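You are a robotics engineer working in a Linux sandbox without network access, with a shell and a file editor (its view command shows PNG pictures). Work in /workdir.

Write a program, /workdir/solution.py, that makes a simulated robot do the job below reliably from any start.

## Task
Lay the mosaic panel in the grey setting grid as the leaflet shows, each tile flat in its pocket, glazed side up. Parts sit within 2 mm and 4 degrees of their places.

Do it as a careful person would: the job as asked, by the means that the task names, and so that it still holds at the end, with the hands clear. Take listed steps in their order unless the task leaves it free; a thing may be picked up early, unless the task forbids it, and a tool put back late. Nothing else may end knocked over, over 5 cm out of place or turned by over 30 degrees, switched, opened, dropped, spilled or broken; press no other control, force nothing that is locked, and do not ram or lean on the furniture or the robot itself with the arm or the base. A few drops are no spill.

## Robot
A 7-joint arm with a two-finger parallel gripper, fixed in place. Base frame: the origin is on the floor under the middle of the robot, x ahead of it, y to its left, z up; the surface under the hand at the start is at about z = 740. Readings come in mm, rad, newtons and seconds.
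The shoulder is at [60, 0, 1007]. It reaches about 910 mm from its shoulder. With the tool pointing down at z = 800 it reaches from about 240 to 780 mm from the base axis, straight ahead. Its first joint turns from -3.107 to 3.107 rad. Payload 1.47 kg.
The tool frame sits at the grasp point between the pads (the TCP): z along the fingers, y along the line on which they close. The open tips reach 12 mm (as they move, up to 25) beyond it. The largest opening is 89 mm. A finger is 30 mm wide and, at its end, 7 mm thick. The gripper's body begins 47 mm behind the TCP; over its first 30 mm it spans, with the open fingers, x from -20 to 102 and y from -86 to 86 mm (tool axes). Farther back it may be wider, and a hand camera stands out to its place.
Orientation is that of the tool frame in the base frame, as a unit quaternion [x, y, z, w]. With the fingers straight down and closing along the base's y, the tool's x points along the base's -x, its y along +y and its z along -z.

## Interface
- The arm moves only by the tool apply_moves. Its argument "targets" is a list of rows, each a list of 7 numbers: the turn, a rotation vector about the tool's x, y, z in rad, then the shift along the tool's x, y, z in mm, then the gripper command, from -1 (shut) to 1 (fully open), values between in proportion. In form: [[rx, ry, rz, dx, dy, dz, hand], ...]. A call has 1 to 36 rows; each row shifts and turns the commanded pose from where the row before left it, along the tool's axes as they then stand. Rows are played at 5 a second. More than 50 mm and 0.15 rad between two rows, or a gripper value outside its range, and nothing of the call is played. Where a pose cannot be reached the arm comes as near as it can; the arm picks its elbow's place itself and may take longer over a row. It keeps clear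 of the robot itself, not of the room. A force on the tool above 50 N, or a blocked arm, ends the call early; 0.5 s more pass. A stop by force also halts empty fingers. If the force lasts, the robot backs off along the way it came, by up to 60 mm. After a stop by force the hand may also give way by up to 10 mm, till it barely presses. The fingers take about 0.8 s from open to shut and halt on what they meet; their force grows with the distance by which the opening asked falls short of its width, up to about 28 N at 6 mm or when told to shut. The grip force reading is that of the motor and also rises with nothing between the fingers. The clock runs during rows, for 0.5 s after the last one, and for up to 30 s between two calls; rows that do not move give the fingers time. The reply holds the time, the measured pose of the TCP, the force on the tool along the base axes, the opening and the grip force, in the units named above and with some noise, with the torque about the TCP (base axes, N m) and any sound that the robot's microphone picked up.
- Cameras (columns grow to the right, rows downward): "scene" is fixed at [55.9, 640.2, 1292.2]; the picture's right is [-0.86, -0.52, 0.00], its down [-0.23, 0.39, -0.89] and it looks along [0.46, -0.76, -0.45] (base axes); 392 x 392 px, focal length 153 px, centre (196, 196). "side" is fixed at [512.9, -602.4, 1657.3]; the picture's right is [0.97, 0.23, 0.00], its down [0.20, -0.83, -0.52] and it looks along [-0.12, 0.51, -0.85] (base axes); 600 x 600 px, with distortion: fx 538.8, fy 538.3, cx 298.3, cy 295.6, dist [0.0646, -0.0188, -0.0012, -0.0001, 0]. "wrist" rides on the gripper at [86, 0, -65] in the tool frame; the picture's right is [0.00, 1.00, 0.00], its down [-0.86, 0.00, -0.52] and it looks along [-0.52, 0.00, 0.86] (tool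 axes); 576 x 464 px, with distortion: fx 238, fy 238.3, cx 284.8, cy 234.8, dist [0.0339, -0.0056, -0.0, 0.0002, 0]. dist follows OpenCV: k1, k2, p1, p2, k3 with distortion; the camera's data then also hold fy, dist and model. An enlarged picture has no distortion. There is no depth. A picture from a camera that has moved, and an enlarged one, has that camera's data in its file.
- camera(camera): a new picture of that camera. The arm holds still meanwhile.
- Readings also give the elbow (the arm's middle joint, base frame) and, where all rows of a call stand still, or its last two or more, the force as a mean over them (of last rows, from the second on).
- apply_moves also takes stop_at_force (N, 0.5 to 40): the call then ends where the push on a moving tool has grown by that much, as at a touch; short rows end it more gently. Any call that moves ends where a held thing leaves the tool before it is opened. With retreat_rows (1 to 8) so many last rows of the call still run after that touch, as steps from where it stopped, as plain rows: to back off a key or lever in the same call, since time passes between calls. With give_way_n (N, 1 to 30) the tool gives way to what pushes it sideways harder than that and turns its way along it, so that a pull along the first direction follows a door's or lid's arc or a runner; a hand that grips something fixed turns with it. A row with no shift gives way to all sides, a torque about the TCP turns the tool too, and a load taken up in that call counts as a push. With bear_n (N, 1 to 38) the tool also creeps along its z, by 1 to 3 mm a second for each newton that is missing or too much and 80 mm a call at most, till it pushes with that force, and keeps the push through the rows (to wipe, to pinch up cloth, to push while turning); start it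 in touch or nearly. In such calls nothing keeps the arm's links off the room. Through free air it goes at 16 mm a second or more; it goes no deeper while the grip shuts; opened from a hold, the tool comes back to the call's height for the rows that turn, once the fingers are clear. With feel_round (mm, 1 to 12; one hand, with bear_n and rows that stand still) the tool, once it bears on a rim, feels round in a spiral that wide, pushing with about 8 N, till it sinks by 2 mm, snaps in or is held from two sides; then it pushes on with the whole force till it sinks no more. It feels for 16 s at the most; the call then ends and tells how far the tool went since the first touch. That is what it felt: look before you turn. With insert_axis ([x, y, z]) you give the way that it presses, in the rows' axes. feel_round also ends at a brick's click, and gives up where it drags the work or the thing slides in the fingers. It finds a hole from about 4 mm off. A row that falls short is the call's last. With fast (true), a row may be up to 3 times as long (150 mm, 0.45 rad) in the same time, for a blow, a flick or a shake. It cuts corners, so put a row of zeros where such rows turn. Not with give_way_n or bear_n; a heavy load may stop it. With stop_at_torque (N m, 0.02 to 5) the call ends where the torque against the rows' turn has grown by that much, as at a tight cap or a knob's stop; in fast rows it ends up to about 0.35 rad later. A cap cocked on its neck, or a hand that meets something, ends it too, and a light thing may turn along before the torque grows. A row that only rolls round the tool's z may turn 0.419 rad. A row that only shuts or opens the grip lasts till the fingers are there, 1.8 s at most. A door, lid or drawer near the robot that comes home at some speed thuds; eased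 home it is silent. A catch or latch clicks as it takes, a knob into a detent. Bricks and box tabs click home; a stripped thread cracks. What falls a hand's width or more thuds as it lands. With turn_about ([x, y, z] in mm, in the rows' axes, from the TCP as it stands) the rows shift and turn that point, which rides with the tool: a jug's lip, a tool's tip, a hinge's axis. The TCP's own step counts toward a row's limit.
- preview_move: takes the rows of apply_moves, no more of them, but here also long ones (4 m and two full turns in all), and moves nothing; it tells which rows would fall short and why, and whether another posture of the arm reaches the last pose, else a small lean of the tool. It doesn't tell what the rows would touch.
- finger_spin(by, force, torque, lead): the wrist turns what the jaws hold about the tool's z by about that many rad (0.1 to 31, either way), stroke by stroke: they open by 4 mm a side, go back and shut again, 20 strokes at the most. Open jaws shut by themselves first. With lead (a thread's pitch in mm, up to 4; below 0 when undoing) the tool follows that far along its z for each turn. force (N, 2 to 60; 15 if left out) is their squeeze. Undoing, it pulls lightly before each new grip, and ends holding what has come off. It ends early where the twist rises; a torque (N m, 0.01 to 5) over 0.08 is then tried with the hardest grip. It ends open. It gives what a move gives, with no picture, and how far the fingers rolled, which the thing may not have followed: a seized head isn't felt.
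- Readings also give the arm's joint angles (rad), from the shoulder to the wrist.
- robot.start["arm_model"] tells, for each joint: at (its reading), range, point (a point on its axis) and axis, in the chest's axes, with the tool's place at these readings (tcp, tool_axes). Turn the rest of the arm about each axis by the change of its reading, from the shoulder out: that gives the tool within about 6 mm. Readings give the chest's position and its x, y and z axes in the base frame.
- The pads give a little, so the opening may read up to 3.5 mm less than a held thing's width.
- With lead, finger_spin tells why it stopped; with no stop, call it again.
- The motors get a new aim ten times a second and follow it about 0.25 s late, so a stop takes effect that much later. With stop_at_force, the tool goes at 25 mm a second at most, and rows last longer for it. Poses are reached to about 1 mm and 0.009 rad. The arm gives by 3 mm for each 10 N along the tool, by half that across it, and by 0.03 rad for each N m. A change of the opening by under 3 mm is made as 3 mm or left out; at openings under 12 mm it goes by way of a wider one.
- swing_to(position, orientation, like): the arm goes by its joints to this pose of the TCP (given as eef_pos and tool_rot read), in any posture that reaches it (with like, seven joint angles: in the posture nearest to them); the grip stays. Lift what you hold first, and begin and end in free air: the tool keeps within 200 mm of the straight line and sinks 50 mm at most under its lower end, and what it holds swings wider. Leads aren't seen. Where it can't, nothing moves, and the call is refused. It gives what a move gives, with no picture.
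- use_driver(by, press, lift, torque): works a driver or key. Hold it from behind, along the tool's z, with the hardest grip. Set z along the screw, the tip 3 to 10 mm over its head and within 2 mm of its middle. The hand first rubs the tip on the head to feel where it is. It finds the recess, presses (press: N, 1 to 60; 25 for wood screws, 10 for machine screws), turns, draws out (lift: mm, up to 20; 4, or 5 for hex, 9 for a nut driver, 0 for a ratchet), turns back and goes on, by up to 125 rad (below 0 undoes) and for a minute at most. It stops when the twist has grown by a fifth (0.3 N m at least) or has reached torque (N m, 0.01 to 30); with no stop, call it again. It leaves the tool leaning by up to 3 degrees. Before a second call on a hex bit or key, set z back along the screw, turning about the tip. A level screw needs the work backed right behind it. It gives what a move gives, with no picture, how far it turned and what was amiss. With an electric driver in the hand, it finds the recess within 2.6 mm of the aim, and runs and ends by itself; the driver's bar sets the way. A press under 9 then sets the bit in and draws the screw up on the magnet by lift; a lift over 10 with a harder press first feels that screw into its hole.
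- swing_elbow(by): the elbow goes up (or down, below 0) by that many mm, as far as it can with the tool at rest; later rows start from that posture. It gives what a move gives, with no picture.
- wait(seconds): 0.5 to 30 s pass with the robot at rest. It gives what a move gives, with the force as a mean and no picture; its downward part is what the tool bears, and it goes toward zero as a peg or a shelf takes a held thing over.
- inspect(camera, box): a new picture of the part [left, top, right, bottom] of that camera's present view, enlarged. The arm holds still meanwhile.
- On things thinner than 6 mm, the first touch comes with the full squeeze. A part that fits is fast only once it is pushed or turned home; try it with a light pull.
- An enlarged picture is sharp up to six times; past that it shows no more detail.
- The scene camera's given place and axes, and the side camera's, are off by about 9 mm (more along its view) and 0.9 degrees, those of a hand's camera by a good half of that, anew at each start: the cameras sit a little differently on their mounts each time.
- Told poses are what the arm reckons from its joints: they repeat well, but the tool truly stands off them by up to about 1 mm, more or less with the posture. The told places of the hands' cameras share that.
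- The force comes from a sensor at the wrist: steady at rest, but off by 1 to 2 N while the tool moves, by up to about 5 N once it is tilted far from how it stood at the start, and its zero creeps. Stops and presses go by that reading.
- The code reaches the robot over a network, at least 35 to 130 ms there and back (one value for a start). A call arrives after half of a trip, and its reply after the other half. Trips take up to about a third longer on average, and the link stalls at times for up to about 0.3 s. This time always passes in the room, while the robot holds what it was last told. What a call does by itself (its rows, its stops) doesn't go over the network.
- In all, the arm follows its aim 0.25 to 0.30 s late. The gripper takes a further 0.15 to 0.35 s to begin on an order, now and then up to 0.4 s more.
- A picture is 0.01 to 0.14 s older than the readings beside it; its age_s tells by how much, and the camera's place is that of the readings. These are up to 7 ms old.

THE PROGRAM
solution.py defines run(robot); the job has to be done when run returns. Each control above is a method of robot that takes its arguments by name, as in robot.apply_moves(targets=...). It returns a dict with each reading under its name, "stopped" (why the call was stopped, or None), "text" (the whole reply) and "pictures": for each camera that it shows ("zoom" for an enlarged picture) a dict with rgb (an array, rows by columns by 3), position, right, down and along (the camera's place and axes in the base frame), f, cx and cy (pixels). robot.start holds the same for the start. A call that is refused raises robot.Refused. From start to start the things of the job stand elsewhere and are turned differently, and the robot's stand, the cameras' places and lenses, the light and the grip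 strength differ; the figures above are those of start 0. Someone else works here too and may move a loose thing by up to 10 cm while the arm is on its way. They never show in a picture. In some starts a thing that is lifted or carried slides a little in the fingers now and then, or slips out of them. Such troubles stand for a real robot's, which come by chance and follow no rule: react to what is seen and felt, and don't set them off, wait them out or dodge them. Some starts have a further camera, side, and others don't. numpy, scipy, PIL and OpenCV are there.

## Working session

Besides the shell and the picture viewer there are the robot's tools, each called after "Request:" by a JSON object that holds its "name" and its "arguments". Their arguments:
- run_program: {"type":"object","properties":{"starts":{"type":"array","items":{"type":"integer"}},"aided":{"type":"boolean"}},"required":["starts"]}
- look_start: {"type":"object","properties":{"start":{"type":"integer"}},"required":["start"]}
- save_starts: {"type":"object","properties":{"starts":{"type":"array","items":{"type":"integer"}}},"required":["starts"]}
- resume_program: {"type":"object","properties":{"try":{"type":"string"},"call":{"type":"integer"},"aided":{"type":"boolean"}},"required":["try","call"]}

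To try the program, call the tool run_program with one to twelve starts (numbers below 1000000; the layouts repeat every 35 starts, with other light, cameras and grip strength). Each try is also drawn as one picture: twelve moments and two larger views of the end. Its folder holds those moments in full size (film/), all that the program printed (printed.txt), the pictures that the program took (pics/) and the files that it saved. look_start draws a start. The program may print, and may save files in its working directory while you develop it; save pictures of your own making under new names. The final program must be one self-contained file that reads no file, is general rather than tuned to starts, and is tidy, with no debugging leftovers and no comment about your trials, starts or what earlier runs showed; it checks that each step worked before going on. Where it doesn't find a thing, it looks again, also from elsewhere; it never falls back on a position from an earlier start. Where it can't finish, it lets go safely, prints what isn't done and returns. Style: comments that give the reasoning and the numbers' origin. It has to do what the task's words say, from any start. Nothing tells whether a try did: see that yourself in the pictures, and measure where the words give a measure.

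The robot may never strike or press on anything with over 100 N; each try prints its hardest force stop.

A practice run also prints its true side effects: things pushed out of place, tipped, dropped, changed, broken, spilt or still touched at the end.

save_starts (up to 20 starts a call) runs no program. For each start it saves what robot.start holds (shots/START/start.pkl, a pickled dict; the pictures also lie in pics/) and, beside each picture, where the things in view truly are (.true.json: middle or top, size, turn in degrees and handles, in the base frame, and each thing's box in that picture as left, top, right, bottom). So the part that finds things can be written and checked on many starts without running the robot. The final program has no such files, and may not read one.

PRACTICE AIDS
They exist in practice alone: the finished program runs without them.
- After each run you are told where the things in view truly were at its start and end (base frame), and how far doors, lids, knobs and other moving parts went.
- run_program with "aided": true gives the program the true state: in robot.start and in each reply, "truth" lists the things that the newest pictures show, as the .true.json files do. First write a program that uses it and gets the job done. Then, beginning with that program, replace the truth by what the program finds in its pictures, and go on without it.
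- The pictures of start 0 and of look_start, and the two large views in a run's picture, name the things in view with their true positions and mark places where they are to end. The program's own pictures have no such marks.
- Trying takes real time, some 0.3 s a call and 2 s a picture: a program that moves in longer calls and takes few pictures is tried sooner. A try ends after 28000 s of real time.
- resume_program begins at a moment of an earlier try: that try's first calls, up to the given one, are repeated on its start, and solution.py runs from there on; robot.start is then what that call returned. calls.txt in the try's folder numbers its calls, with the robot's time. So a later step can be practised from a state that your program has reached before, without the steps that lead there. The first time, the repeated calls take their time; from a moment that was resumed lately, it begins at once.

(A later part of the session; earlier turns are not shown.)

View /workdir/dev/a.png

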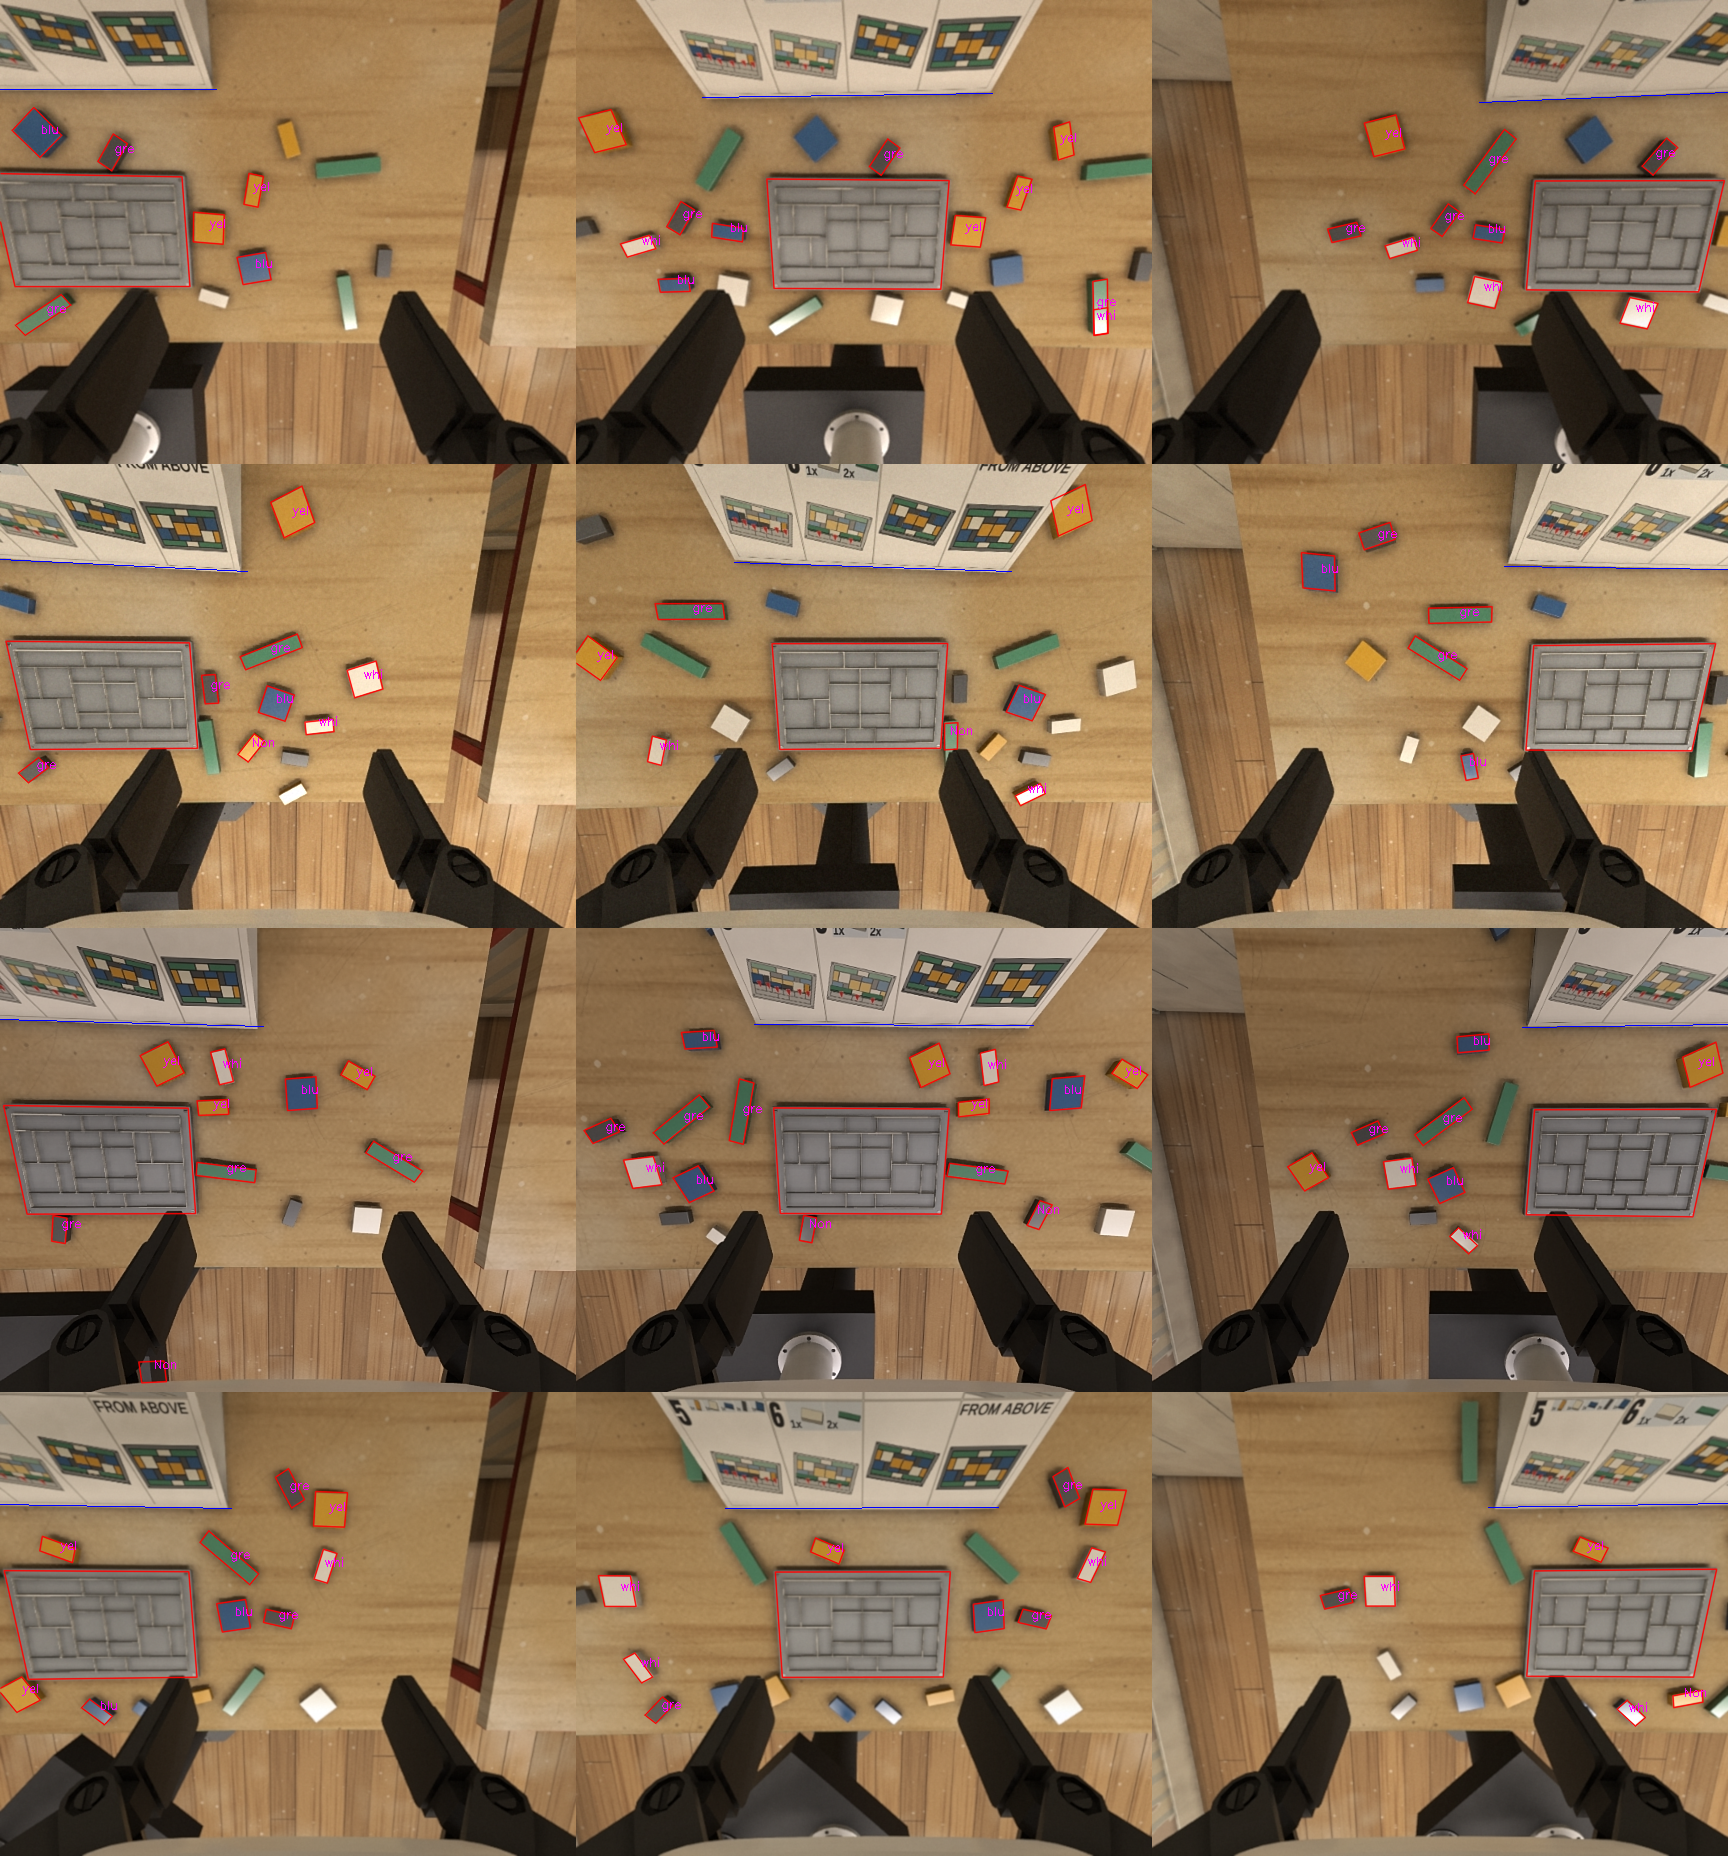

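```bash
cd /workdir && ls dev runs && cat dev/p1_base.py
```

```text
dev:
a.png
b.png
base.py
cam.py
col.py
core.py
lib.py
m2.py
mont.py
p1_base.py
p2_see.py
ribs.py
s0.png
s18.png
s27.png
s9.png
show.py
t1.py
t2.py
t3.py
w0.png
w18.png
w27.png
w9.png

runs:
003_start7
004_start7
005_start7
006_start0
006_start16
006_start23
006_start27
007_start0
008_start0
"""Lay the mosaic panel in its setting grid, in the leaflet's order.

Only the wrist camera is used.  Its mount is calibrated on the grid's ribs, the
table is surveyed from above, and each tile is then looked at before the grasp,
in the hand over its pocket, and once more after it has been let go.

The joints between laid tiles are 3 mm and a finger is 7 mm thick, so a tile is
pinched by its top 4 mm only and let go with the fingertips just over its
neighbours; the tapered ribs guide it down the rest of the way.  Tiles that are
out of reach or too near the plate are first slid clear under a fingertip.

Lengths are in mm, angles in rad, forces in N, all in the robot's base frame.
"""
import itertools
import math
from collections import namedtuple

import cv2
import numpy as np
from scipy.ndimage import gaussian_filter1d
from scipy.optimize import least_squares
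from scipy.spatial.transform import Rotation

# ------------------------------------------------------------------ the work

# The leaflet's steps 2 to 6 (step 1 is the empty grid), as (colour, column, row,
# columns, rows) in its view from above: row 0 is the farthest from the robot.
STEPS = (
    (("green", 0, 0, 4, 1), ("white", 4, 0, 2, 1), ("green", 6, 0, 4, 1)),
    (("yellow", 0, 1, 1, 2), ("white", 1, 1, 2, 2), ("grey", 3, 1, 2, 1),
     ("blue", 5, 1, 2, 1), ("grey", 7, 1, 1, 2), ("blue", 8, 1, 2, 2)),
    (("yellow", 3, 2, 2, 2), ("yellow", 5, 2, 2, 2)),
    (("blue", 0, 3, 2, 2), ("grey", 2, 3, 1, 2), ("blue", 3, 4, 2, 1),
     ("grey", 5, 4, 2, 1), ("white", 7, 3, 2, 2), ("yellow", 9, 3, 1, 2)),
    (("green", 0, 5, 4, 1), ("white", 4, 5, 2, 1), ("green", 6, 5, 4, 1)),
)
COLUMNS, ROWS = 10, 6

# Sizes of the parts, measured by touch and in close pictures.
TABLE_Z = 740.0
PITCH, JOINT, THICK = 26.0, 3.0, 12.0   # tiles are 23, 49 or 101 long
EDGE_RADIUS = 1.0                       # rounding of a tile's edges
PLATE_HALF = (143.0, 91.0, 6.0)         # the plate is as thick as a tile
RIB_HEIGHT = 4.5                        # ribs taper from 2 mm to 0.5 mm at the top
BOARD_WIDTH, BOARD_HEIGHT, BOARD_SLOPE = 434.0, 310.0, math.radians(60)   # the leaflet
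TOP_Z = TABLE_Z + THICK                 # top of a loose tile, and floor of a pocket

# ------------------------------------------------------------------ the robot

SHOULDER = np.array([60.0, 0.0, 1007.0])
# From the arm model: shoulder to wrist is 649 when stretched (some is kept in hand),
# and the wrist lies 247 behind the TCP and 76 off the tool's axis.
ARM_LENGTH, WRIST_BACK, WRIST_ASIDE = 642.0, 247.0, 76.0
UPRIGHT_REACH = 700.0       # 649 + 76 from the shoulder's axis, less room to correct
MAX_ROLL = 2.6              # the last joint ends 3.05 either side of "camera outward"
FULL_OPENING = 88.8
FINGER_HALF_WIDTH, FINGER_THICK = 15.0, 7.0
# How far the tips stand beyond the TCP at each opening, found by touching the table.
TIP_OPENINGS = (0.0, 24.0, 36.0, 49.0, 58.0, 70.0, 89.0)
TIP_LENGTHS = (24.4, 25.4, 24.7, 23.1, 21.4, 18.5, 12.3)

GRIP_DEPTH = 4.0            # just under the rib height: let go at the mouth of the pocket
LOOK_Z = 830.0              # TCP height of the empty hand: a tile shows clear of the fingers
CARRY_Z = 808.0             # a carried tile clears laid ones by 10, and has little to fall
TOUCH_FORCE = 3.0           # above the 1 to 2 N error of the moving sensor
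BUMP_FORCE = 6.0            # ends a descent that should meet nothing

UP = np.array([0.0, 0.0, 1.0])


class Trouble(Exception):
    """Something without which the job can't go on."""


# ------------------------------------------------------------------ geometry

def wrap(angle, period=2 * math.pi):
    return (angle + period / 2) % period - period / 2


def rot_z(angle):
    c, s = math.cos(angle), math.sin(angle)
    return np.array([[c, -s, 0.0], [s, c, 0.0], [0.0, 0.0, 1.0]])


def rot(vector):
    return Rotation.from_rotvec(vector).as_matrix()


def heading(angle):
    return np.array([math.cos(angle), math.sin(angle), 0.0])


def at_height(p, z):
    return np.array([p[0], p[1], z])


def gap(p, q):
    """Distance in plan."""
    return math.hypot(p[0] - q[0], p[1] - q[1])


def azimuth(p):
    return math.atan2(p[1] - SHOULDER[1], p[0] - SHOULDER[0])


def tip_length(opening):
    return float(np.interp(opening, TIP_OPENINGS, TIP_LENGTHS))


class Pose(namedtuple("Pose", "p yaw lean", defaults=(0.0,))):
    """A tool pose: yaw is the bearing of the camera's side, lean tips the fingers that way."""

    @classmethod
    def of(cls, p, axes):
        return cls(p, math.atan2(axes[0, 1], -axes[1, 1]), math.atan2(axes[2, 0], -axes[2, 2]))

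    @property
    def axes(self):
        return rot_z(self.yaw) @ rot([0.0, -self.lean, 0.0]) @ np.diag([1.0, -1.0, -1.0])

    @property
    def roll(self):
        """Yaw counted from straight outward, which is what the last joint has to supply."""
        return wrap(self.yaw - azimuth(self.p))

    def at(self, z):
        return self._replace(p=at_height(self.p, z))

    def towards(self, other, share):
        """The pose part way to another, never turning through the last joint's stop."""
        turn = azimuth(other.p) + other.roll - azimuth(self.p) - self.roll
        return Pose(self.p + share * (other.p - self.p), self.yaw + share * turn,
                    self.lean + share * (other.lean - self.lean))

    def within_arm_length(self):
        z = self.axes[:, 2]
        d = self.p - WRIST_BACK * z - SHOULDER
        return math.hypot(d @ z, np.linalg.norm(d - z * (d @ z)) - WRIST_ASIDE) < ARM_LENGTH


class Box:
    """A block with its middle p, axes R and half sizes."""

    def __init__(self, p, R, half):
        self.p, self.R, self.half = np.array(p, float), R, np.array(half, float)

    @property
    def yaw(self):
        return math.atan2(self.R[1, 0], self.R[0, 0])

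    @property
    def tilt(self):
        return math.acos(min(1.0, abs(self.R[2, 2])))

    def world(self, local):
        return np.asarray(local) @ self.R.T + self.p

    def local(self, world):
        return (np.asarray(world) - self.p) @ self.R

    def corners(self):
        return self.world(np.array(list(itertools.product((-1, 1), repeat=3))) * self.half)

    def outline(self):
        """Points round the footprint, under 8 mm apart so that no tile fits between."""
        a, b = self.half[:2]
        xs, ys = np.linspace(-a, a, int(a / 4) + 2), np.linspace(-b, b, int(b / 4) + 2)
        return self.world([(x, s * b, 0) for x in xs for s in (-1, 1)]
                          + [(s * a, y, 0) for y in ys for s in (-1, 1)])

    def distance(self, points):
        """Signed distance in plan from the footprint."""
        d = np.abs(((points - self.p) @ rot_z(self.yaw))[..., :2]) - self.half[:2]
        return np.linalg.norm(np.maximum(d, 0), axis=-1) + np.minimum(d.max(-1), 0)

    def clearance(self, other):
        return min(self.distance(other.outline()).min(), other.distance(self.corners()).min())

    def hides(self, eye, points):
        """Which points lie behind or in this block, seen from the eye."""
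        origin, ray = self.local(eye), (points - eye) @ self.R + 1e-9
        a, b = (-self.half - origin) / ray, (self.half - origin) / ray
        enter, leave = np.minimum(a, b).max(-1), np.maximum(a, b).min(-1)
        return (enter < leave) & (enter < 1) & (leave > 0)


class Tile(Box):
    """A tile, with its length along its own x."""

    def __init__(self, colour, size, p, R):
        super().__init__(p, R, (size[0] / 2, size[1] / 2, THICK / 2))
        self.colour, self.size = colour, tuple(size)
        self.shade = math.inf       # darkest it has looked: glare only ever brightens
        self.setbacks = 0

    @property
    def kind(self):
        return self.colour, self.size

    @property
    def symmetry(self):
        return math.pi / 2 if self.size[0] == self.size[1] else math.pi

    def placed(self, p, R=None):
        return Tile(self.colour, self.size, p, self.R if R is None else R)


class Pocket:
    def __init__(self, colour, column, row, columns, rows):
        self.colour, self.cells = colour, (column, row, columns, rows)
        self.size = (max(columns, rows) * PITCH - JOINT, min(columns, rows) * PITCH - JOINT)
        self.kind = (colour, self.size)
        self.middle = np.array([(column + columns / 2 - COLUMNS / 2) * PITCH,
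                                (ROWS / 2 - row - rows / 2) * PITCH, THICK / 2])
        self.turn = math.pi / 2 if rows > columns else 0.0

    def __str__(self):
        return "the %s %.0f x %.0f tile at column %d, row %d" % (
            self.colour, *self.size, self.cells[0] + 1, self.cells[1] + 1)

    def tile(self, grid):
        """The tile as it should end up."""
        return Tile(self.colour, self.size, grid.world(self.middle), rot_z(grid.yaw + self.turn))


POCKETS = [Pocket(*entry) for step in STEPS for entry in step]
SIZES = {p.colour: sorted({q.size for q in POCKETS if q.colour == p.colour}) for p in POCKETS}


def grid_at(x, y, z, yaw):
    """The plate, with its origin on the pockets' floor, x to the right and y away."""
    return Box((x, y, z), rot_z(yaw), PLATE_HALF)


def rib_pieces():
    """Middles (at the top) and normals of the ribs, cut into lengths of one pitch."""
    pieces = set()
    for pocket in POCKETS:
        column, row, columns, rows = pocket.cells
        pieces |= {(column + i + 0.5, r, 0, 1) for i in range(columns) for r in (row, row + rows)}
        pieces |= {(c, row + j + 0.5, 1, 0) for j in range(rows) for c in (column, column + columns)}
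    a = np.array(sorted(pieces))
    middles = np.c_[(a[:, 0] - COLUMNS / 2) * PITCH, (ROWS / 2 - a[:, 1]) * PITCH,
                    np.full(len(a), RIB_HEIGHT)]
    return middles, np.c_[a[:, 2:], np.zeros(len(a))]


RIB_MIDDLES, RIB_NORMALS = rib_pieces()


class Board:
    """The leaflet: a board that rises away from its lower edge, with a prop behind it."""

    def __init__(self, foot, yaw):
        self.foot, self.R = at_height(foot, TABLE_Z), rot_z(yaw)

    def corners(self):
        back, top = BOARD_HEIGHT * math.cos(BOARD_SLOPE), BOARD_HEIGHT * math.sin(BOARD_SLOPE)
        local = [(s * BOARD_WIDTH / 2, y, z) for s in (-1, 1) for y, z in ((0, 0), (back, top), (back, 0))]
        return np.array(local) @ self.R.T + self.foot

    def distance(self, points):
        """Distance from the board and all that lies behind it."""
        q = (points - self.foot) @ self.R
        d = np.stack([np.abs(q[..., 0]) - BOARD_WIDTH / 2,
                      q[..., 2] * math.cos(BOARD_SLOPE) - q[..., 1] * math.sin(BOARD_SLOPE),
                      q[..., 2] - BOARD_HEIGHT * math.sin(BOARD_SLOPE)], -1)
        return np.hypot(np.maximum(d[..., 0], 0), np.maximum(d[..., 1:].max(-1), 0)) \
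            + np.minimum(d.max(-1), 0)

    def hand_clearance(self, pose, opening):
        """Room round the hand, taken as balls (x, y, z, radius in the tool's frame)."""
        y = opening / 2
        balls = np.array([(0, s * (y + dy), z, r) for s in (-1, 1)
                          for dy, z, r in ((3, 15, 17), (10, -15, 22), (15, -55, 27))]
                         + [(0, 0, -z, 55) for z in (90, 140, 190, 240, 290)]
                         + [(-48, 0, -95, 32), (86, 0, -66, 26)], float)
        return (self.distance(balls[:, :3] @ pose.axes.T + pose.p) - balls[:, 3]).min()

    def in_front(self, pose):
        """The pose drawn back to where the hand (110 in radius) can turn freely."""
        depth = (pose.p - self.foot) @ self.R[:, 1] + 125.0
        return pose._replace(p=pose.p - max(depth, 0.0) * self.R[:, 1])
```

```bash
cd /workdir && cat dev/p2_see.py
```

```text
# ------------------------------------------------------------------ pictures

class View:
    """A wrist picture, its camera corrected by the mount's error (shift, turn)."""

    def __init__(self, picture, mount, fingers=()):
        # Logarithms make shading additive: red/green, blue/green and brightness.
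        log = np.log(np.asarray(picture["rgb"], np.float32) + 8)
        self.colour = np.stack([log[..., 0] - log[..., 1], log[..., 2] - log[..., 1], log[..., 1]], -1)
        self.K = np.array([[picture["f"], 0, picture["cx"]],
                           [0, picture.get("fy", picture["f"]), picture["cy"]], [0, 0, 1.0]])
        self.dist = np.array(picture.get("dist", np.zeros(5)), float)
        axes = np.array([picture["right"], picture["down"], picture["along"]], float).T
        self.told = np.array(picture["position"], float), Rotation.from_matrix(axes).as_matrix()
        self.fingers = list(fingers)
        self.set_mount(mount)

    def set_mount(self, mount):
        p, R = self.told
        self.p, self.R = p + R @ mount[:3], R @ rot(mount[3:])

    def project(self, points):
        q = (points - self.p) @ self.R
        x, y = (q[..., i] / np.maximum(q[..., 2], 1e-3) for i in (0, 1))
        r2 = np.minimum(x * x + y * y, 4.0)     # the lens model folds back far outside the picture
        k1, k2, p1, p2, k3 = self.dist
        gain = 1 + r2 * (k1 + r2 * (k2 + r2 * k3))
        u = x * gain + 2 * p1 * x * y + p2 * (r2 + 2 * x * x)
        v = y * gain + p1 * (r2 + 2 * y * y) + 2 * p2 * x * y
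        return np.stack([self.K[0, 0] * u + self.K[0, 2], self.K[1, 1] * v + self.K[1, 2]], -1)

    def on_plane(self, pixels, z):
        flat = cv2.undistortPoints(np.array(pixels, float).reshape(-1, 1, 2), self.K, self.dist)
        rays = np.c_[flat.reshape(-1, 2), np.ones(len(flat))] @ self.R.T
        return self.p + rays * ((z - self.p[2]) / np.minimum(rays[:, 2], -1e-3))[:, None]

    def sees(self, points, blocks=()):
        uv = self.project(points)
        height, width = self.colour.shape[:2]
        seen = (uv > 2).all(-1) & (uv[..., 0] < width - 3) & (uv[..., 1] < height - 3)
        for block in (*self.fingers, *blocks):
            seen &= ~block.hides(self.p, points)
        return seen

    def sample(self, pixels):
        # remap wants a picture-shaped list, each side under 32768.
        flat = np.clip(pixels, -1e4, 1e4).reshape(-1, 2)
        padded = np.zeros((-(-len(flat) // 512) * 512, 2), np.float32)
        padded[:len(flat)] = flat
        out = cv2.remap(self.colour, padded.reshape(-1, 512, 2), None, cv2.INTER_LINEAR,
                        borderMode=cv2.BORDER_REPLICATE)
        return out.reshape(-1, 3)[:len(flat)].reshape(*pixels.shape[:-1], 3)

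    def cover(self, mask, corners):
        """Clears the outline of a convex body from a mask."""
        between = np.linspace(0, 1, 5)[:, None, None, None]     # the lens bends straight edges
        points = (corners[:, None] * between + corners[None] * (1 - between)).reshape(-1, 3)
        points = points[(points - self.p) @ self.R[:, 2] > 10]
        if len(points) > 2:
            cv2.fillConvexPoly(mask, cv2.convexHull(self.project(points).round().astype(np.int32)), 0)


def plan_points(middle, yaw, xs, ys):
    x, y = np.meshgrid(xs, ys)
    return np.stack([x, y, np.zeros_like(x)], -1) @ rot_z(yaw).T + middle


def peak(values, i):
    """Where between samples the top at index i lies, by a parabola."""
    bend = values[i - 1] - 2 * values[i] + values[i + 1]
    return i + (0.5 * (values[i - 1] - values[i + 1]) / bend if bend < 0 else 0.0)


# ------------------------------------------------------------------ finding the grid

def find_plate(view):
    """The plate to within some mm, and its colour, which serves as the neutral grey."""
    step = 2.5
    axis = np.arange(-700, 700, step)
    points = plan_points(at_height(view.p, TOP_Z), 0.0, axis, axis)
    seen = view.sees(points)
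    colour = cv2.GaussianBlur(view.sample(view.project(points)), (0, 0), 1.0)
    red, blue, light = np.moveaxis(colour, -1, 0)
    wood = seen & (red > 0.08) & (red < 0.36) & (blue > -0.62) & (blue < -0.2) & (light > 4.3)
    if wood.sum() < 1000:
        return None
    # Against the wood the plate is 0.19 less red, 0.33 bluer and about as bright.
    off = np.abs(colour - np.median(colour[wood], 0) - (-0.19, 0.35, 0.05))
    for brightness_range in (0.25, 0.4):
        mask = (seen & (off < (0.12, 0.14, brightness_range)).all(-1)).astype(np.uint8)
        mask = cv2.morphologyEx(mask, cv2.MORPH_CLOSE, np.ones((3, 3), np.uint8))
        # Opening by 55 mm takes off tiles that touch it.
        mask = cv2.morphologyEx(mask, cv2.MORPH_OPEN, cv2.getStructuringElement(cv2.MORPH_ELLIPSE, (23, 23)))
        for contour in cv2.findContours(mask, cv2.RETR_EXTERNAL, cv2.CHAIN_APPROX_SIMPLE)[0]:
            (x, y), (long, short), degrees = cv2.minAreaRect(contour)
            if long < short:
                long, short, degrees = short, long, degrees + 90
            misfit = np.abs(np.array([long, short]) * step - 2 * np.array(PLATE_HALF[:2])).max()
            if misfit < 25 and cv2.contourArea(contour) > 0.85 * long * short:
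                middle = points[0, 0] + (x * step, y * step, 0)
                right = azimuth(middle) - math.pi / 2
                grid = grid_at(*middle, right + wrap(math.radians(degrees) - right, math.pi))
                return grid, np.median(colour[seen & (grid.distance(points) < -15)], 0)
    return None


def rib_marks(view, grid, span, blocks=()):
    """Rows (piece, u, v, weight): the bright line along each rib's top, sought within span."""
    step, pad = 0.1, 30
    offsets = np.arange(-span - pad * step, span + (pad + 0.5) * step, step)
    middles, normals = grid.world(RIB_MIDDLES), RIB_NORMALS @ grid.R.T
    lines = middles[:, None] + np.cross(normals, UP)[:, None] * np.linspace(-9, 9, 13)[:, None]
    seen = view.sees(lines + 0.8 * normals[:, None], blocks) & view.sees(lines - 0.8 * normals[:, None], blocks)
    marks = []
    for i in np.flatnonzero(seen.sum(1) >= 6):
        points = lines[i, seen[i]][:, None] + offsets[:, None] * normals[i]
        profile = np.median(view.sample(view.project(points))[..., 2], 0)
        scale = np.linalg.norm(view.project(middles[i] + normals[i]) - view.project(middles[i]))
        blur = max(0.6 / scale, 0.12) / step
        fine = gaussian_filter1d(profile, blur)
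        ridge = fine - gaussian_filter1d(profile, 3 * blur) + 0.3 * (fine - np.median(profile))
        k = pad + int(np.argmax(ridge[pad:-pad]))
        if ridge[k] > 0.04 and pad < k < len(offsets) - pad - 1:
            pixel = view.project(middles[i] + normals[i] * (offsets[0] + peak(ridge, k) * step))
            marks.append((i, *pixel, 1 / math.hypot(0.08, 0.35 / scale)))   # 0.08 mm and 0.35 px
    return np.array(marks).reshape(-1, 4)


def rib_errors(view, marks, grid):
    """How far each mark lies off its rib, in units of its expected error."""
    if not len(marks):
        return np.zeros(0)
    i = marks[:, 0].astype(int)
    found = grid.local(view.on_plane(marks[:, 1:3], grid.p[2] + RIB_HEIGHT))
    return ((found - RIB_MIDDLES[i]) * RIB_NORMALS[i]).sum(1) * marks[:, 3]


def soften(errors):
    """Errors whose squares add up to Cauchy's loss, so that stray marks count for little."""
    return np.sign(errors) * np.sqrt(np.log1p(errors ** 2))


def calibrate(views, grid):
    """The camera's mount error and the grid's place that together explain all the views.

    The grid's height stays as given.  Each view may shift by itself as well, since
    the told poses are off by up to 1 mm, differently in each posture.
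    """
    def unpack(x):
        for view, shift in zip(views, x[9:].reshape(-1, 3)):
            view.set_mount(x[:6])
            view.p = view.p + shift
        return grid_at(x[6], x[7], grid.p[2], x[8])

    def residuals(x, marks, slack):
        found = unpack(x)
        errors = np.concatenate([rib_errors(v, m, found) for v, m in zip(views, marks)])
        return np.r_[soften(errors / slack), x[:3] / 8, x[3:6] / 0.015, x[9:] / 0.15]

    x = np.r_[np.zeros(6), grid.p[:2], grid.yaw, np.zeros(3 * len(views))]
    scale = np.r_[1, 1, 1, 0.005, 0.005, 0.005, 1, 1, 0.005, np.ones(3 * len(views))]
    for span, slack in ((11, 10), (11, 4), (3, 2), (1.5, 1)):
        marks = [rib_marks(view, unpack(x), span) for view in views]
        x = least_squares(residuals, x, x_scale=scale, args=(marks, slack), max_nfev=40).x
    found = unpack(x)
    errors = [np.abs(rib_errors(v, m, found)) for v, m in zip(views, marks)]
    if min(len(e) for e in errors) < 8 or max(np.median(e) for e in errors) > 1.5:
        return None
    return x[:6], found


def refit_grid(view, grid, blocks):
    """The grid as this very view has it, which takes out the posture's error."""
    marks = rib_marks(view, grid, 1.6, blocks)

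    def moved(x):
        # Turned about the camera's foot, so that the prior on the shift holds where we look.
        pivot = at_height(view.p, grid.p[2])
        return grid_at(*(pivot + rot_z(x[3]) @ (grid.p - pivot) + x[:3]), grid.yaw + x[3])

    spread = np.array([0.5, 0.5, 0.3, 0.002])
    x = np.zeros(4)
    for slack in (4, 1.5):
        x = least_squares(lambda x: np.r_[soften(rib_errors(view, marks, moved(x)) / slack), x / spread],
                          x, x_scale=spread).x
    return moved(x)


def find_board(views, grid, neutral):
    """The leaflet, by the white margin along its lower edge beyond the grid."""
    step = 3.0
    xs, ys = np.arange(-520, 520, step), np.arange(90, 480, step)
    across, band, cap = int(BOARD_WIDTH / step), 4, 8
    best = (0.5, None)
    for turn in np.radians(np.arange(-30, 30.1, 1.5)):
        points = plan_points(at_height(grid.p, TABLE_Z + 3), grid.yaw + turn, xs, ys)
        votes, count = 0.0, 1e-3
        for view in views:
            red, blue, light = np.moveaxis(view.sample(view.project(points)) - neutral, -1, 0)
            seen = view.sees(points)
            votes = votes + (seen & (red < 0.11) & (blue > -0.17) & (light > -0.15))
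            count = count + seen
        paper = (votes / count).astype(np.float32)
        edge, ends = cv2.blur(paper, (across, band)), cv2.blur(paper, (cap, band))
        reach = (across + cap) // 2
        score = edge - np.roll(edge, band, 0) - 0.2 * (np.roll(ends, reach, 1) + np.roll(ends, -reach, 1))
        row, column = np.unravel_index(np.argmax(score[band:-band]), score[band:-band].shape)
        if score[row + band, column] > best[0]:
            best = (score[row + band, column], Board(points[row + band // 2, column], grid.yaw + turn))
    return best[1]


# ------------------------------------------------------------------ finding tiles

Edges = namedtuple("Edges", "offsets strength jacobian scale weight side")


def tile_edges(view, tile, span, blocks, sunk):
    """Edge strength across each visible 10 mm piece of the tile's edges, within span (mm).

    A sunk tile stands in a pocket, whose ribs hide its lower edges.
    """
    eye, unit = tile.local(view.p), np.eye(3)
    pixels_per_mm = view.K[0, 0] / np.linalg.norm(eye)
    pieces = []
    for number, (axis, sign) in enumerate(itertools.product((0, 1), (-1, 1))):
        along, side = unit[1 - axis], sign * unit[axis]
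        length = tile.half[1 - axis] - 2.5
        count = max(2, round(length / 5))
        for face in (UP, -UP):
            core = (side + face) * (tile.half - EDGE_RADIUS)
            ray = (eye - core) * (1 - along)
            ray /= np.linalg.norm(ray)
            flank = (ray @ side) * THICK * pixels_per_mm        # width of the side face in pixels
            if face[2] > 0 and flank > (0 if sunk else 4):
                bulge, weight = (side + face) / math.sqrt(2), 0.5   # a soft change of shade
            elif (face[2] > 0) == (flank <= 0) and not (sunk and face[2] < 0):
                bulge, weight = np.cross(along, ray), 1.0           # the outline
                bulge *= np.sign(bulge @ (side + face))
            else:
                continue
            for k in range(count):
                stations = ((k + np.linspace(0.1, 0.9, 5)) / count * 2 - 1) * length
                pieces.append((core + EDGE_RADIUS * bulge + stations[:, None] * along, weight, number))
    local = np.array([piece[0] for piece in pieces])
    keep = view.sees(tile.world(local), blocks).all(1)
    if not keep.any():
        return None
    local = local[keep]
    pixels = view.project(tile.world(local))
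    tangent = pixels[:, -1] - pixels[:, 0]
    normal = tangent[:, ::-1] * (1, -1) / np.linalg.norm(tangent, axis=1)[:, None]
    middle = local[:, 2]
    motions = [np.tile(e, (len(middle), 1)) for e in unit] + [np.cross(e, middle) for e in unit]
    jacobian = np.stack([((view.project(tile.world(middle + 1e-3 * m)) - pixels[:, 2]) * normal).sum(1) / 1e-3
                         for m in motions], -1)
    scale = np.linalg.norm(jacobian[:, :3], axis=1)
    steps = int(2 * (span * scale.max() + 5))
    offsets = np.arange(-steps, steps + 1) * 0.5
    profile = view.sample(pixels[:, :, None] + offsets[:, None] * normal[:, None, None]).mean(1)
    # Hue counts for more than brightness, which shadows and ribs change too.  The factor
    # (a blur of 2 samples times root 2 pi) turns the slope into the height of the step.
    slope = gaussian_filter1d(profile * (1.5, 1.5, 1.0), 2.0, axis=1, order=1)
    return Edges(offsets, 5.0 * np.linalg.norm(slope, axis=-1), jacobian, scale,
                 np.array([piece[1] for piece in pieces])[keep], np.array([piece[2] for piece in pieces])[keep])


def fit_tile(views, guess, search, spread, blocks=(), sunk=False):
    """Fits the tile's edges to the pictures; gives the tile and the share of its edges found.

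    The six freedoms are shifts along and turns about the tile's own axes.  Those
    in search ({freedom: (range, step)}) are first tried all through; spread holds the
    standard deviation to be expected of each.
    """
    spread = np.array(spread, float)

    def shifted(x):
        return guess.placed(guess.world(x[:3]), guess.R @ rot(x[3:]))

    def edges(x, span):
        found = (tile_edges(view, shifted(x), span, blocks, sunk) for view in views)
        return [e for e in found if e is not None]

    ranges = [search.get(k, (0, 1)) for k in range(6)]
    tries = np.array(list(itertools.product(*(np.arange(-r, r + s / 2, s) for r, s in ranges))))
    score = -0.01 * ((tries / spread) ** 2).sum(1)
    coarse = edges(np.zeros(6), sum(r * (1 if k < 3 else guess.half[0]) for k, (r, _) in enumerate(ranges)))
    for e in coarse:
        # Saturated, so that one glaring line doesn't outweigh the tile's four edges.
        worth = e.strength / (e.strength + 0.2)
        index = np.clip(np.rint((tries @ e.jacobian.T - e.offsets[0]) * 2), 0, len(e.offsets) - 1).astype(int)
        score += worth[np.arange(len(worth)), index] @ e.weight / e.weight.sum() / len(coarse)
    x = tries[np.argmax(score)]

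    share = 0.0
    for window in (1.5, 1.0, 0.7):
        rows = []
        for e in edges(x, window):
            for strength, jacobian, scale, weight, side in zip(e.strength, e.jacobian, e.scale, e.weight, e.side):
                reach = max(window * scale, 1.6)
                tops = np.flatnonzero((strength[1:-1] > strength[:-2]) & (strength[1:-1] >= strength[2:])) + 1
                tops = tops[(np.abs(e.offsets[tops]) <= reach) & (strength[tops] > 0.06)]
                offset, trust = 0.0, 0.0
                if len(tops):
                    k = tops[np.argmax(strength[tops] * np.exp(-0.5 * (e.offsets[tops] / reach) ** 2))]
                    offset, trust = e.offsets[0] + 0.5 * peak(strength, k), min(1.0, strength[k] / 0.15)
                sigma = math.hypot(0.2 * scale, 0.35)       # 0.2 mm of rounded edge, 0.35 px
                rows.append((*(jacobian / sigma), offset / sigma, trust, weight, side))
        if len(rows) < 4:
            return shifted(x), 0.0
        rows = np.array(rows)
        A, b, trust, weight, side = rows[:, :6], *rows[:, 6:].T
        change = np.zeros(6)
        for _ in range(6):
            w = trust * weight ** 2 / (1 + ((b - A @ change) / 1.5) ** 2)
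            change = np.linalg.solve(A.T @ (A * w[:, None]) + np.diag(spread ** -2),
                                     A.T @ (w * b) - x / spread ** 2)
        x = x + change
        good = trust * (np.abs(b - A @ change) < 2.5)
        share = float(np.mean([np.average(good[side == s], weights=weight[side == s]) for s in set(side)]))
    return shifted(x), share


def colour_masks(colour):
    """Which colours (counted from the plate's grey) could be each glaze.

    The limits lie between the wood (0.18, -0.32, 0) and the glazes: white (0.04, -0.05, 0.37),
    grey (0.03, 0, -0.48), green (-0.39, -0.24, -0.05), blue (-0.33, 0.32, -0.36), yellow
    (0.28, -0.92, 0.06).
    """
    red, blue, light = np.moveaxis(colour, -1, 0)
    plain = (np.abs(red) < 0.13) & (blue > -0.19) & (blue < 0.12)
    return {"yellow": (blue < -0.55) & (red > 0.05),
            "green": (red < -0.13) & (blue < -0.03),
            "blue": (red < -0.1) & (blue > 0.11),
            "white": plain & (light > 0.12),
            "grey": plain & (light < -0.2) & (light > -1.1)}


def read_glaze(view, tile, neutral, blocks=()):
    """The name and brightness of the top's colour where it glares least."""
    spots = plan_points(UP * THICK / 2, 0.0, np.linspace(-1, 1, 9) * (tile.half[0] - 4),
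                        np.linspace(-1, 1, 5) * (tile.half[1] - 4)).reshape(-1, 3)
    spots = tile.world(spots)
    spots = spots[view.sees(spots, blocks)]
    if len(spots) < 15:
        return None, math.inf
    colours = view.sample(view.project(spots)) - neutral
    colour = np.median(colours[np.argsort(colours[:, 2])[:len(colours) // 2]], 0)
    names = [name for name, fits in colour_masks(colour).items() if fits]
    return (names[0] if names else None), float(colour[2])


def blobs(view, mask, z):
    """Tile-sized patches of a mask, as (middle, yaw, length, width) on the plane at z."""
    mask = cv2.morphologyEx(mask.astype(np.uint8), cv2.MORPH_OPEN, np.ones((4, 4), np.uint8))
    for contour in cv2.findContours(mask, cv2.RETR_EXTERNAL, cv2.CHAIN_APPROX_NONE)[0]:
        outline = view.on_plane(contour, z)[:, :2].astype(np.float32)
        middle, (long, short), degrees = cv2.minAreaRect(outline)
        if long < short:
            long, short, degrees = short, long, degrees + 90
        if 35 < long < 125 and 14 < short < 75 and cv2.contourArea(outline) > 0.55 * long * short:
            yield at_height(middle, z), math.radians(degrees), long, short


def find_tiles(view, grid, board, neutral):
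    """The tiles lying flat on the table in this view."""
    colour = cv2.GaussianBlur(view.colour, (0, 0), 0.8) - neutral
    table = (colour[..., 2] > -1.1).astype(np.uint8)
    view.cover(table, Box(grid.p - UP * THICK / 2, grid.R, grid.half + (1, 1, 0)).corners())
    view.cover(table, Box(grid.p + UP * THICK / 2, grid.R, grid.half - (13, 13, 0)).corners())
    if board:
        view.cover(table, board.corners())
    # A glaring tile has no one colour, but still isn't wood.
    not_wood = (colour[..., 0] < 0.08) | (colour[..., 1] < -0.5) | (colour[..., 2] > 0.35)
    found = []
    for mask in (*colour_masks(colour).values(), not_wood):
        for middle, yaw, long, short in blobs(view, mask & (table > 0), TOP_Z):
            if gap(middle, view.p) > 1.5 * (view.p[2] - TOP_Z) + 40 or gap(middle, SHOULDER) > 950:
                continue
            if any(tile.distance(middle) < 0 for tile in found):
                continue
            # A side face adds up to 12 to a patch, so 23 and 49 wide may both fit.
            fits = [fit_tile([view], Tile(None, size, middle - UP * THICK / 2, rot_z(yaw)),
                             {0: (8, 1), 1: (8, 1), 5: (0.21, 0.03)}, (6, 6, 0.3, 0.002, 0.002, 0.15))
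                    for size in {pocket.size for pocket in POCKETS}
                    if -14 < long - size[0] < 24 and -10 < short - size[1] < 22]
            tile, share = max(fits, key=lambda fit: fit[1], default=(None, 0.0))
            if share > 0.75 and view.sees(tile.outline() + UP * THICK / 2).mean() > 0.8:
                tile.colour, tile.shade = read_glaze(view, tile, neutral)
                if tile.colour is None or tile.size not in SIZES[tile.colour]:
                    tile.colour, tile.shade = None, math.inf
                found.append(tile)
    return found
```

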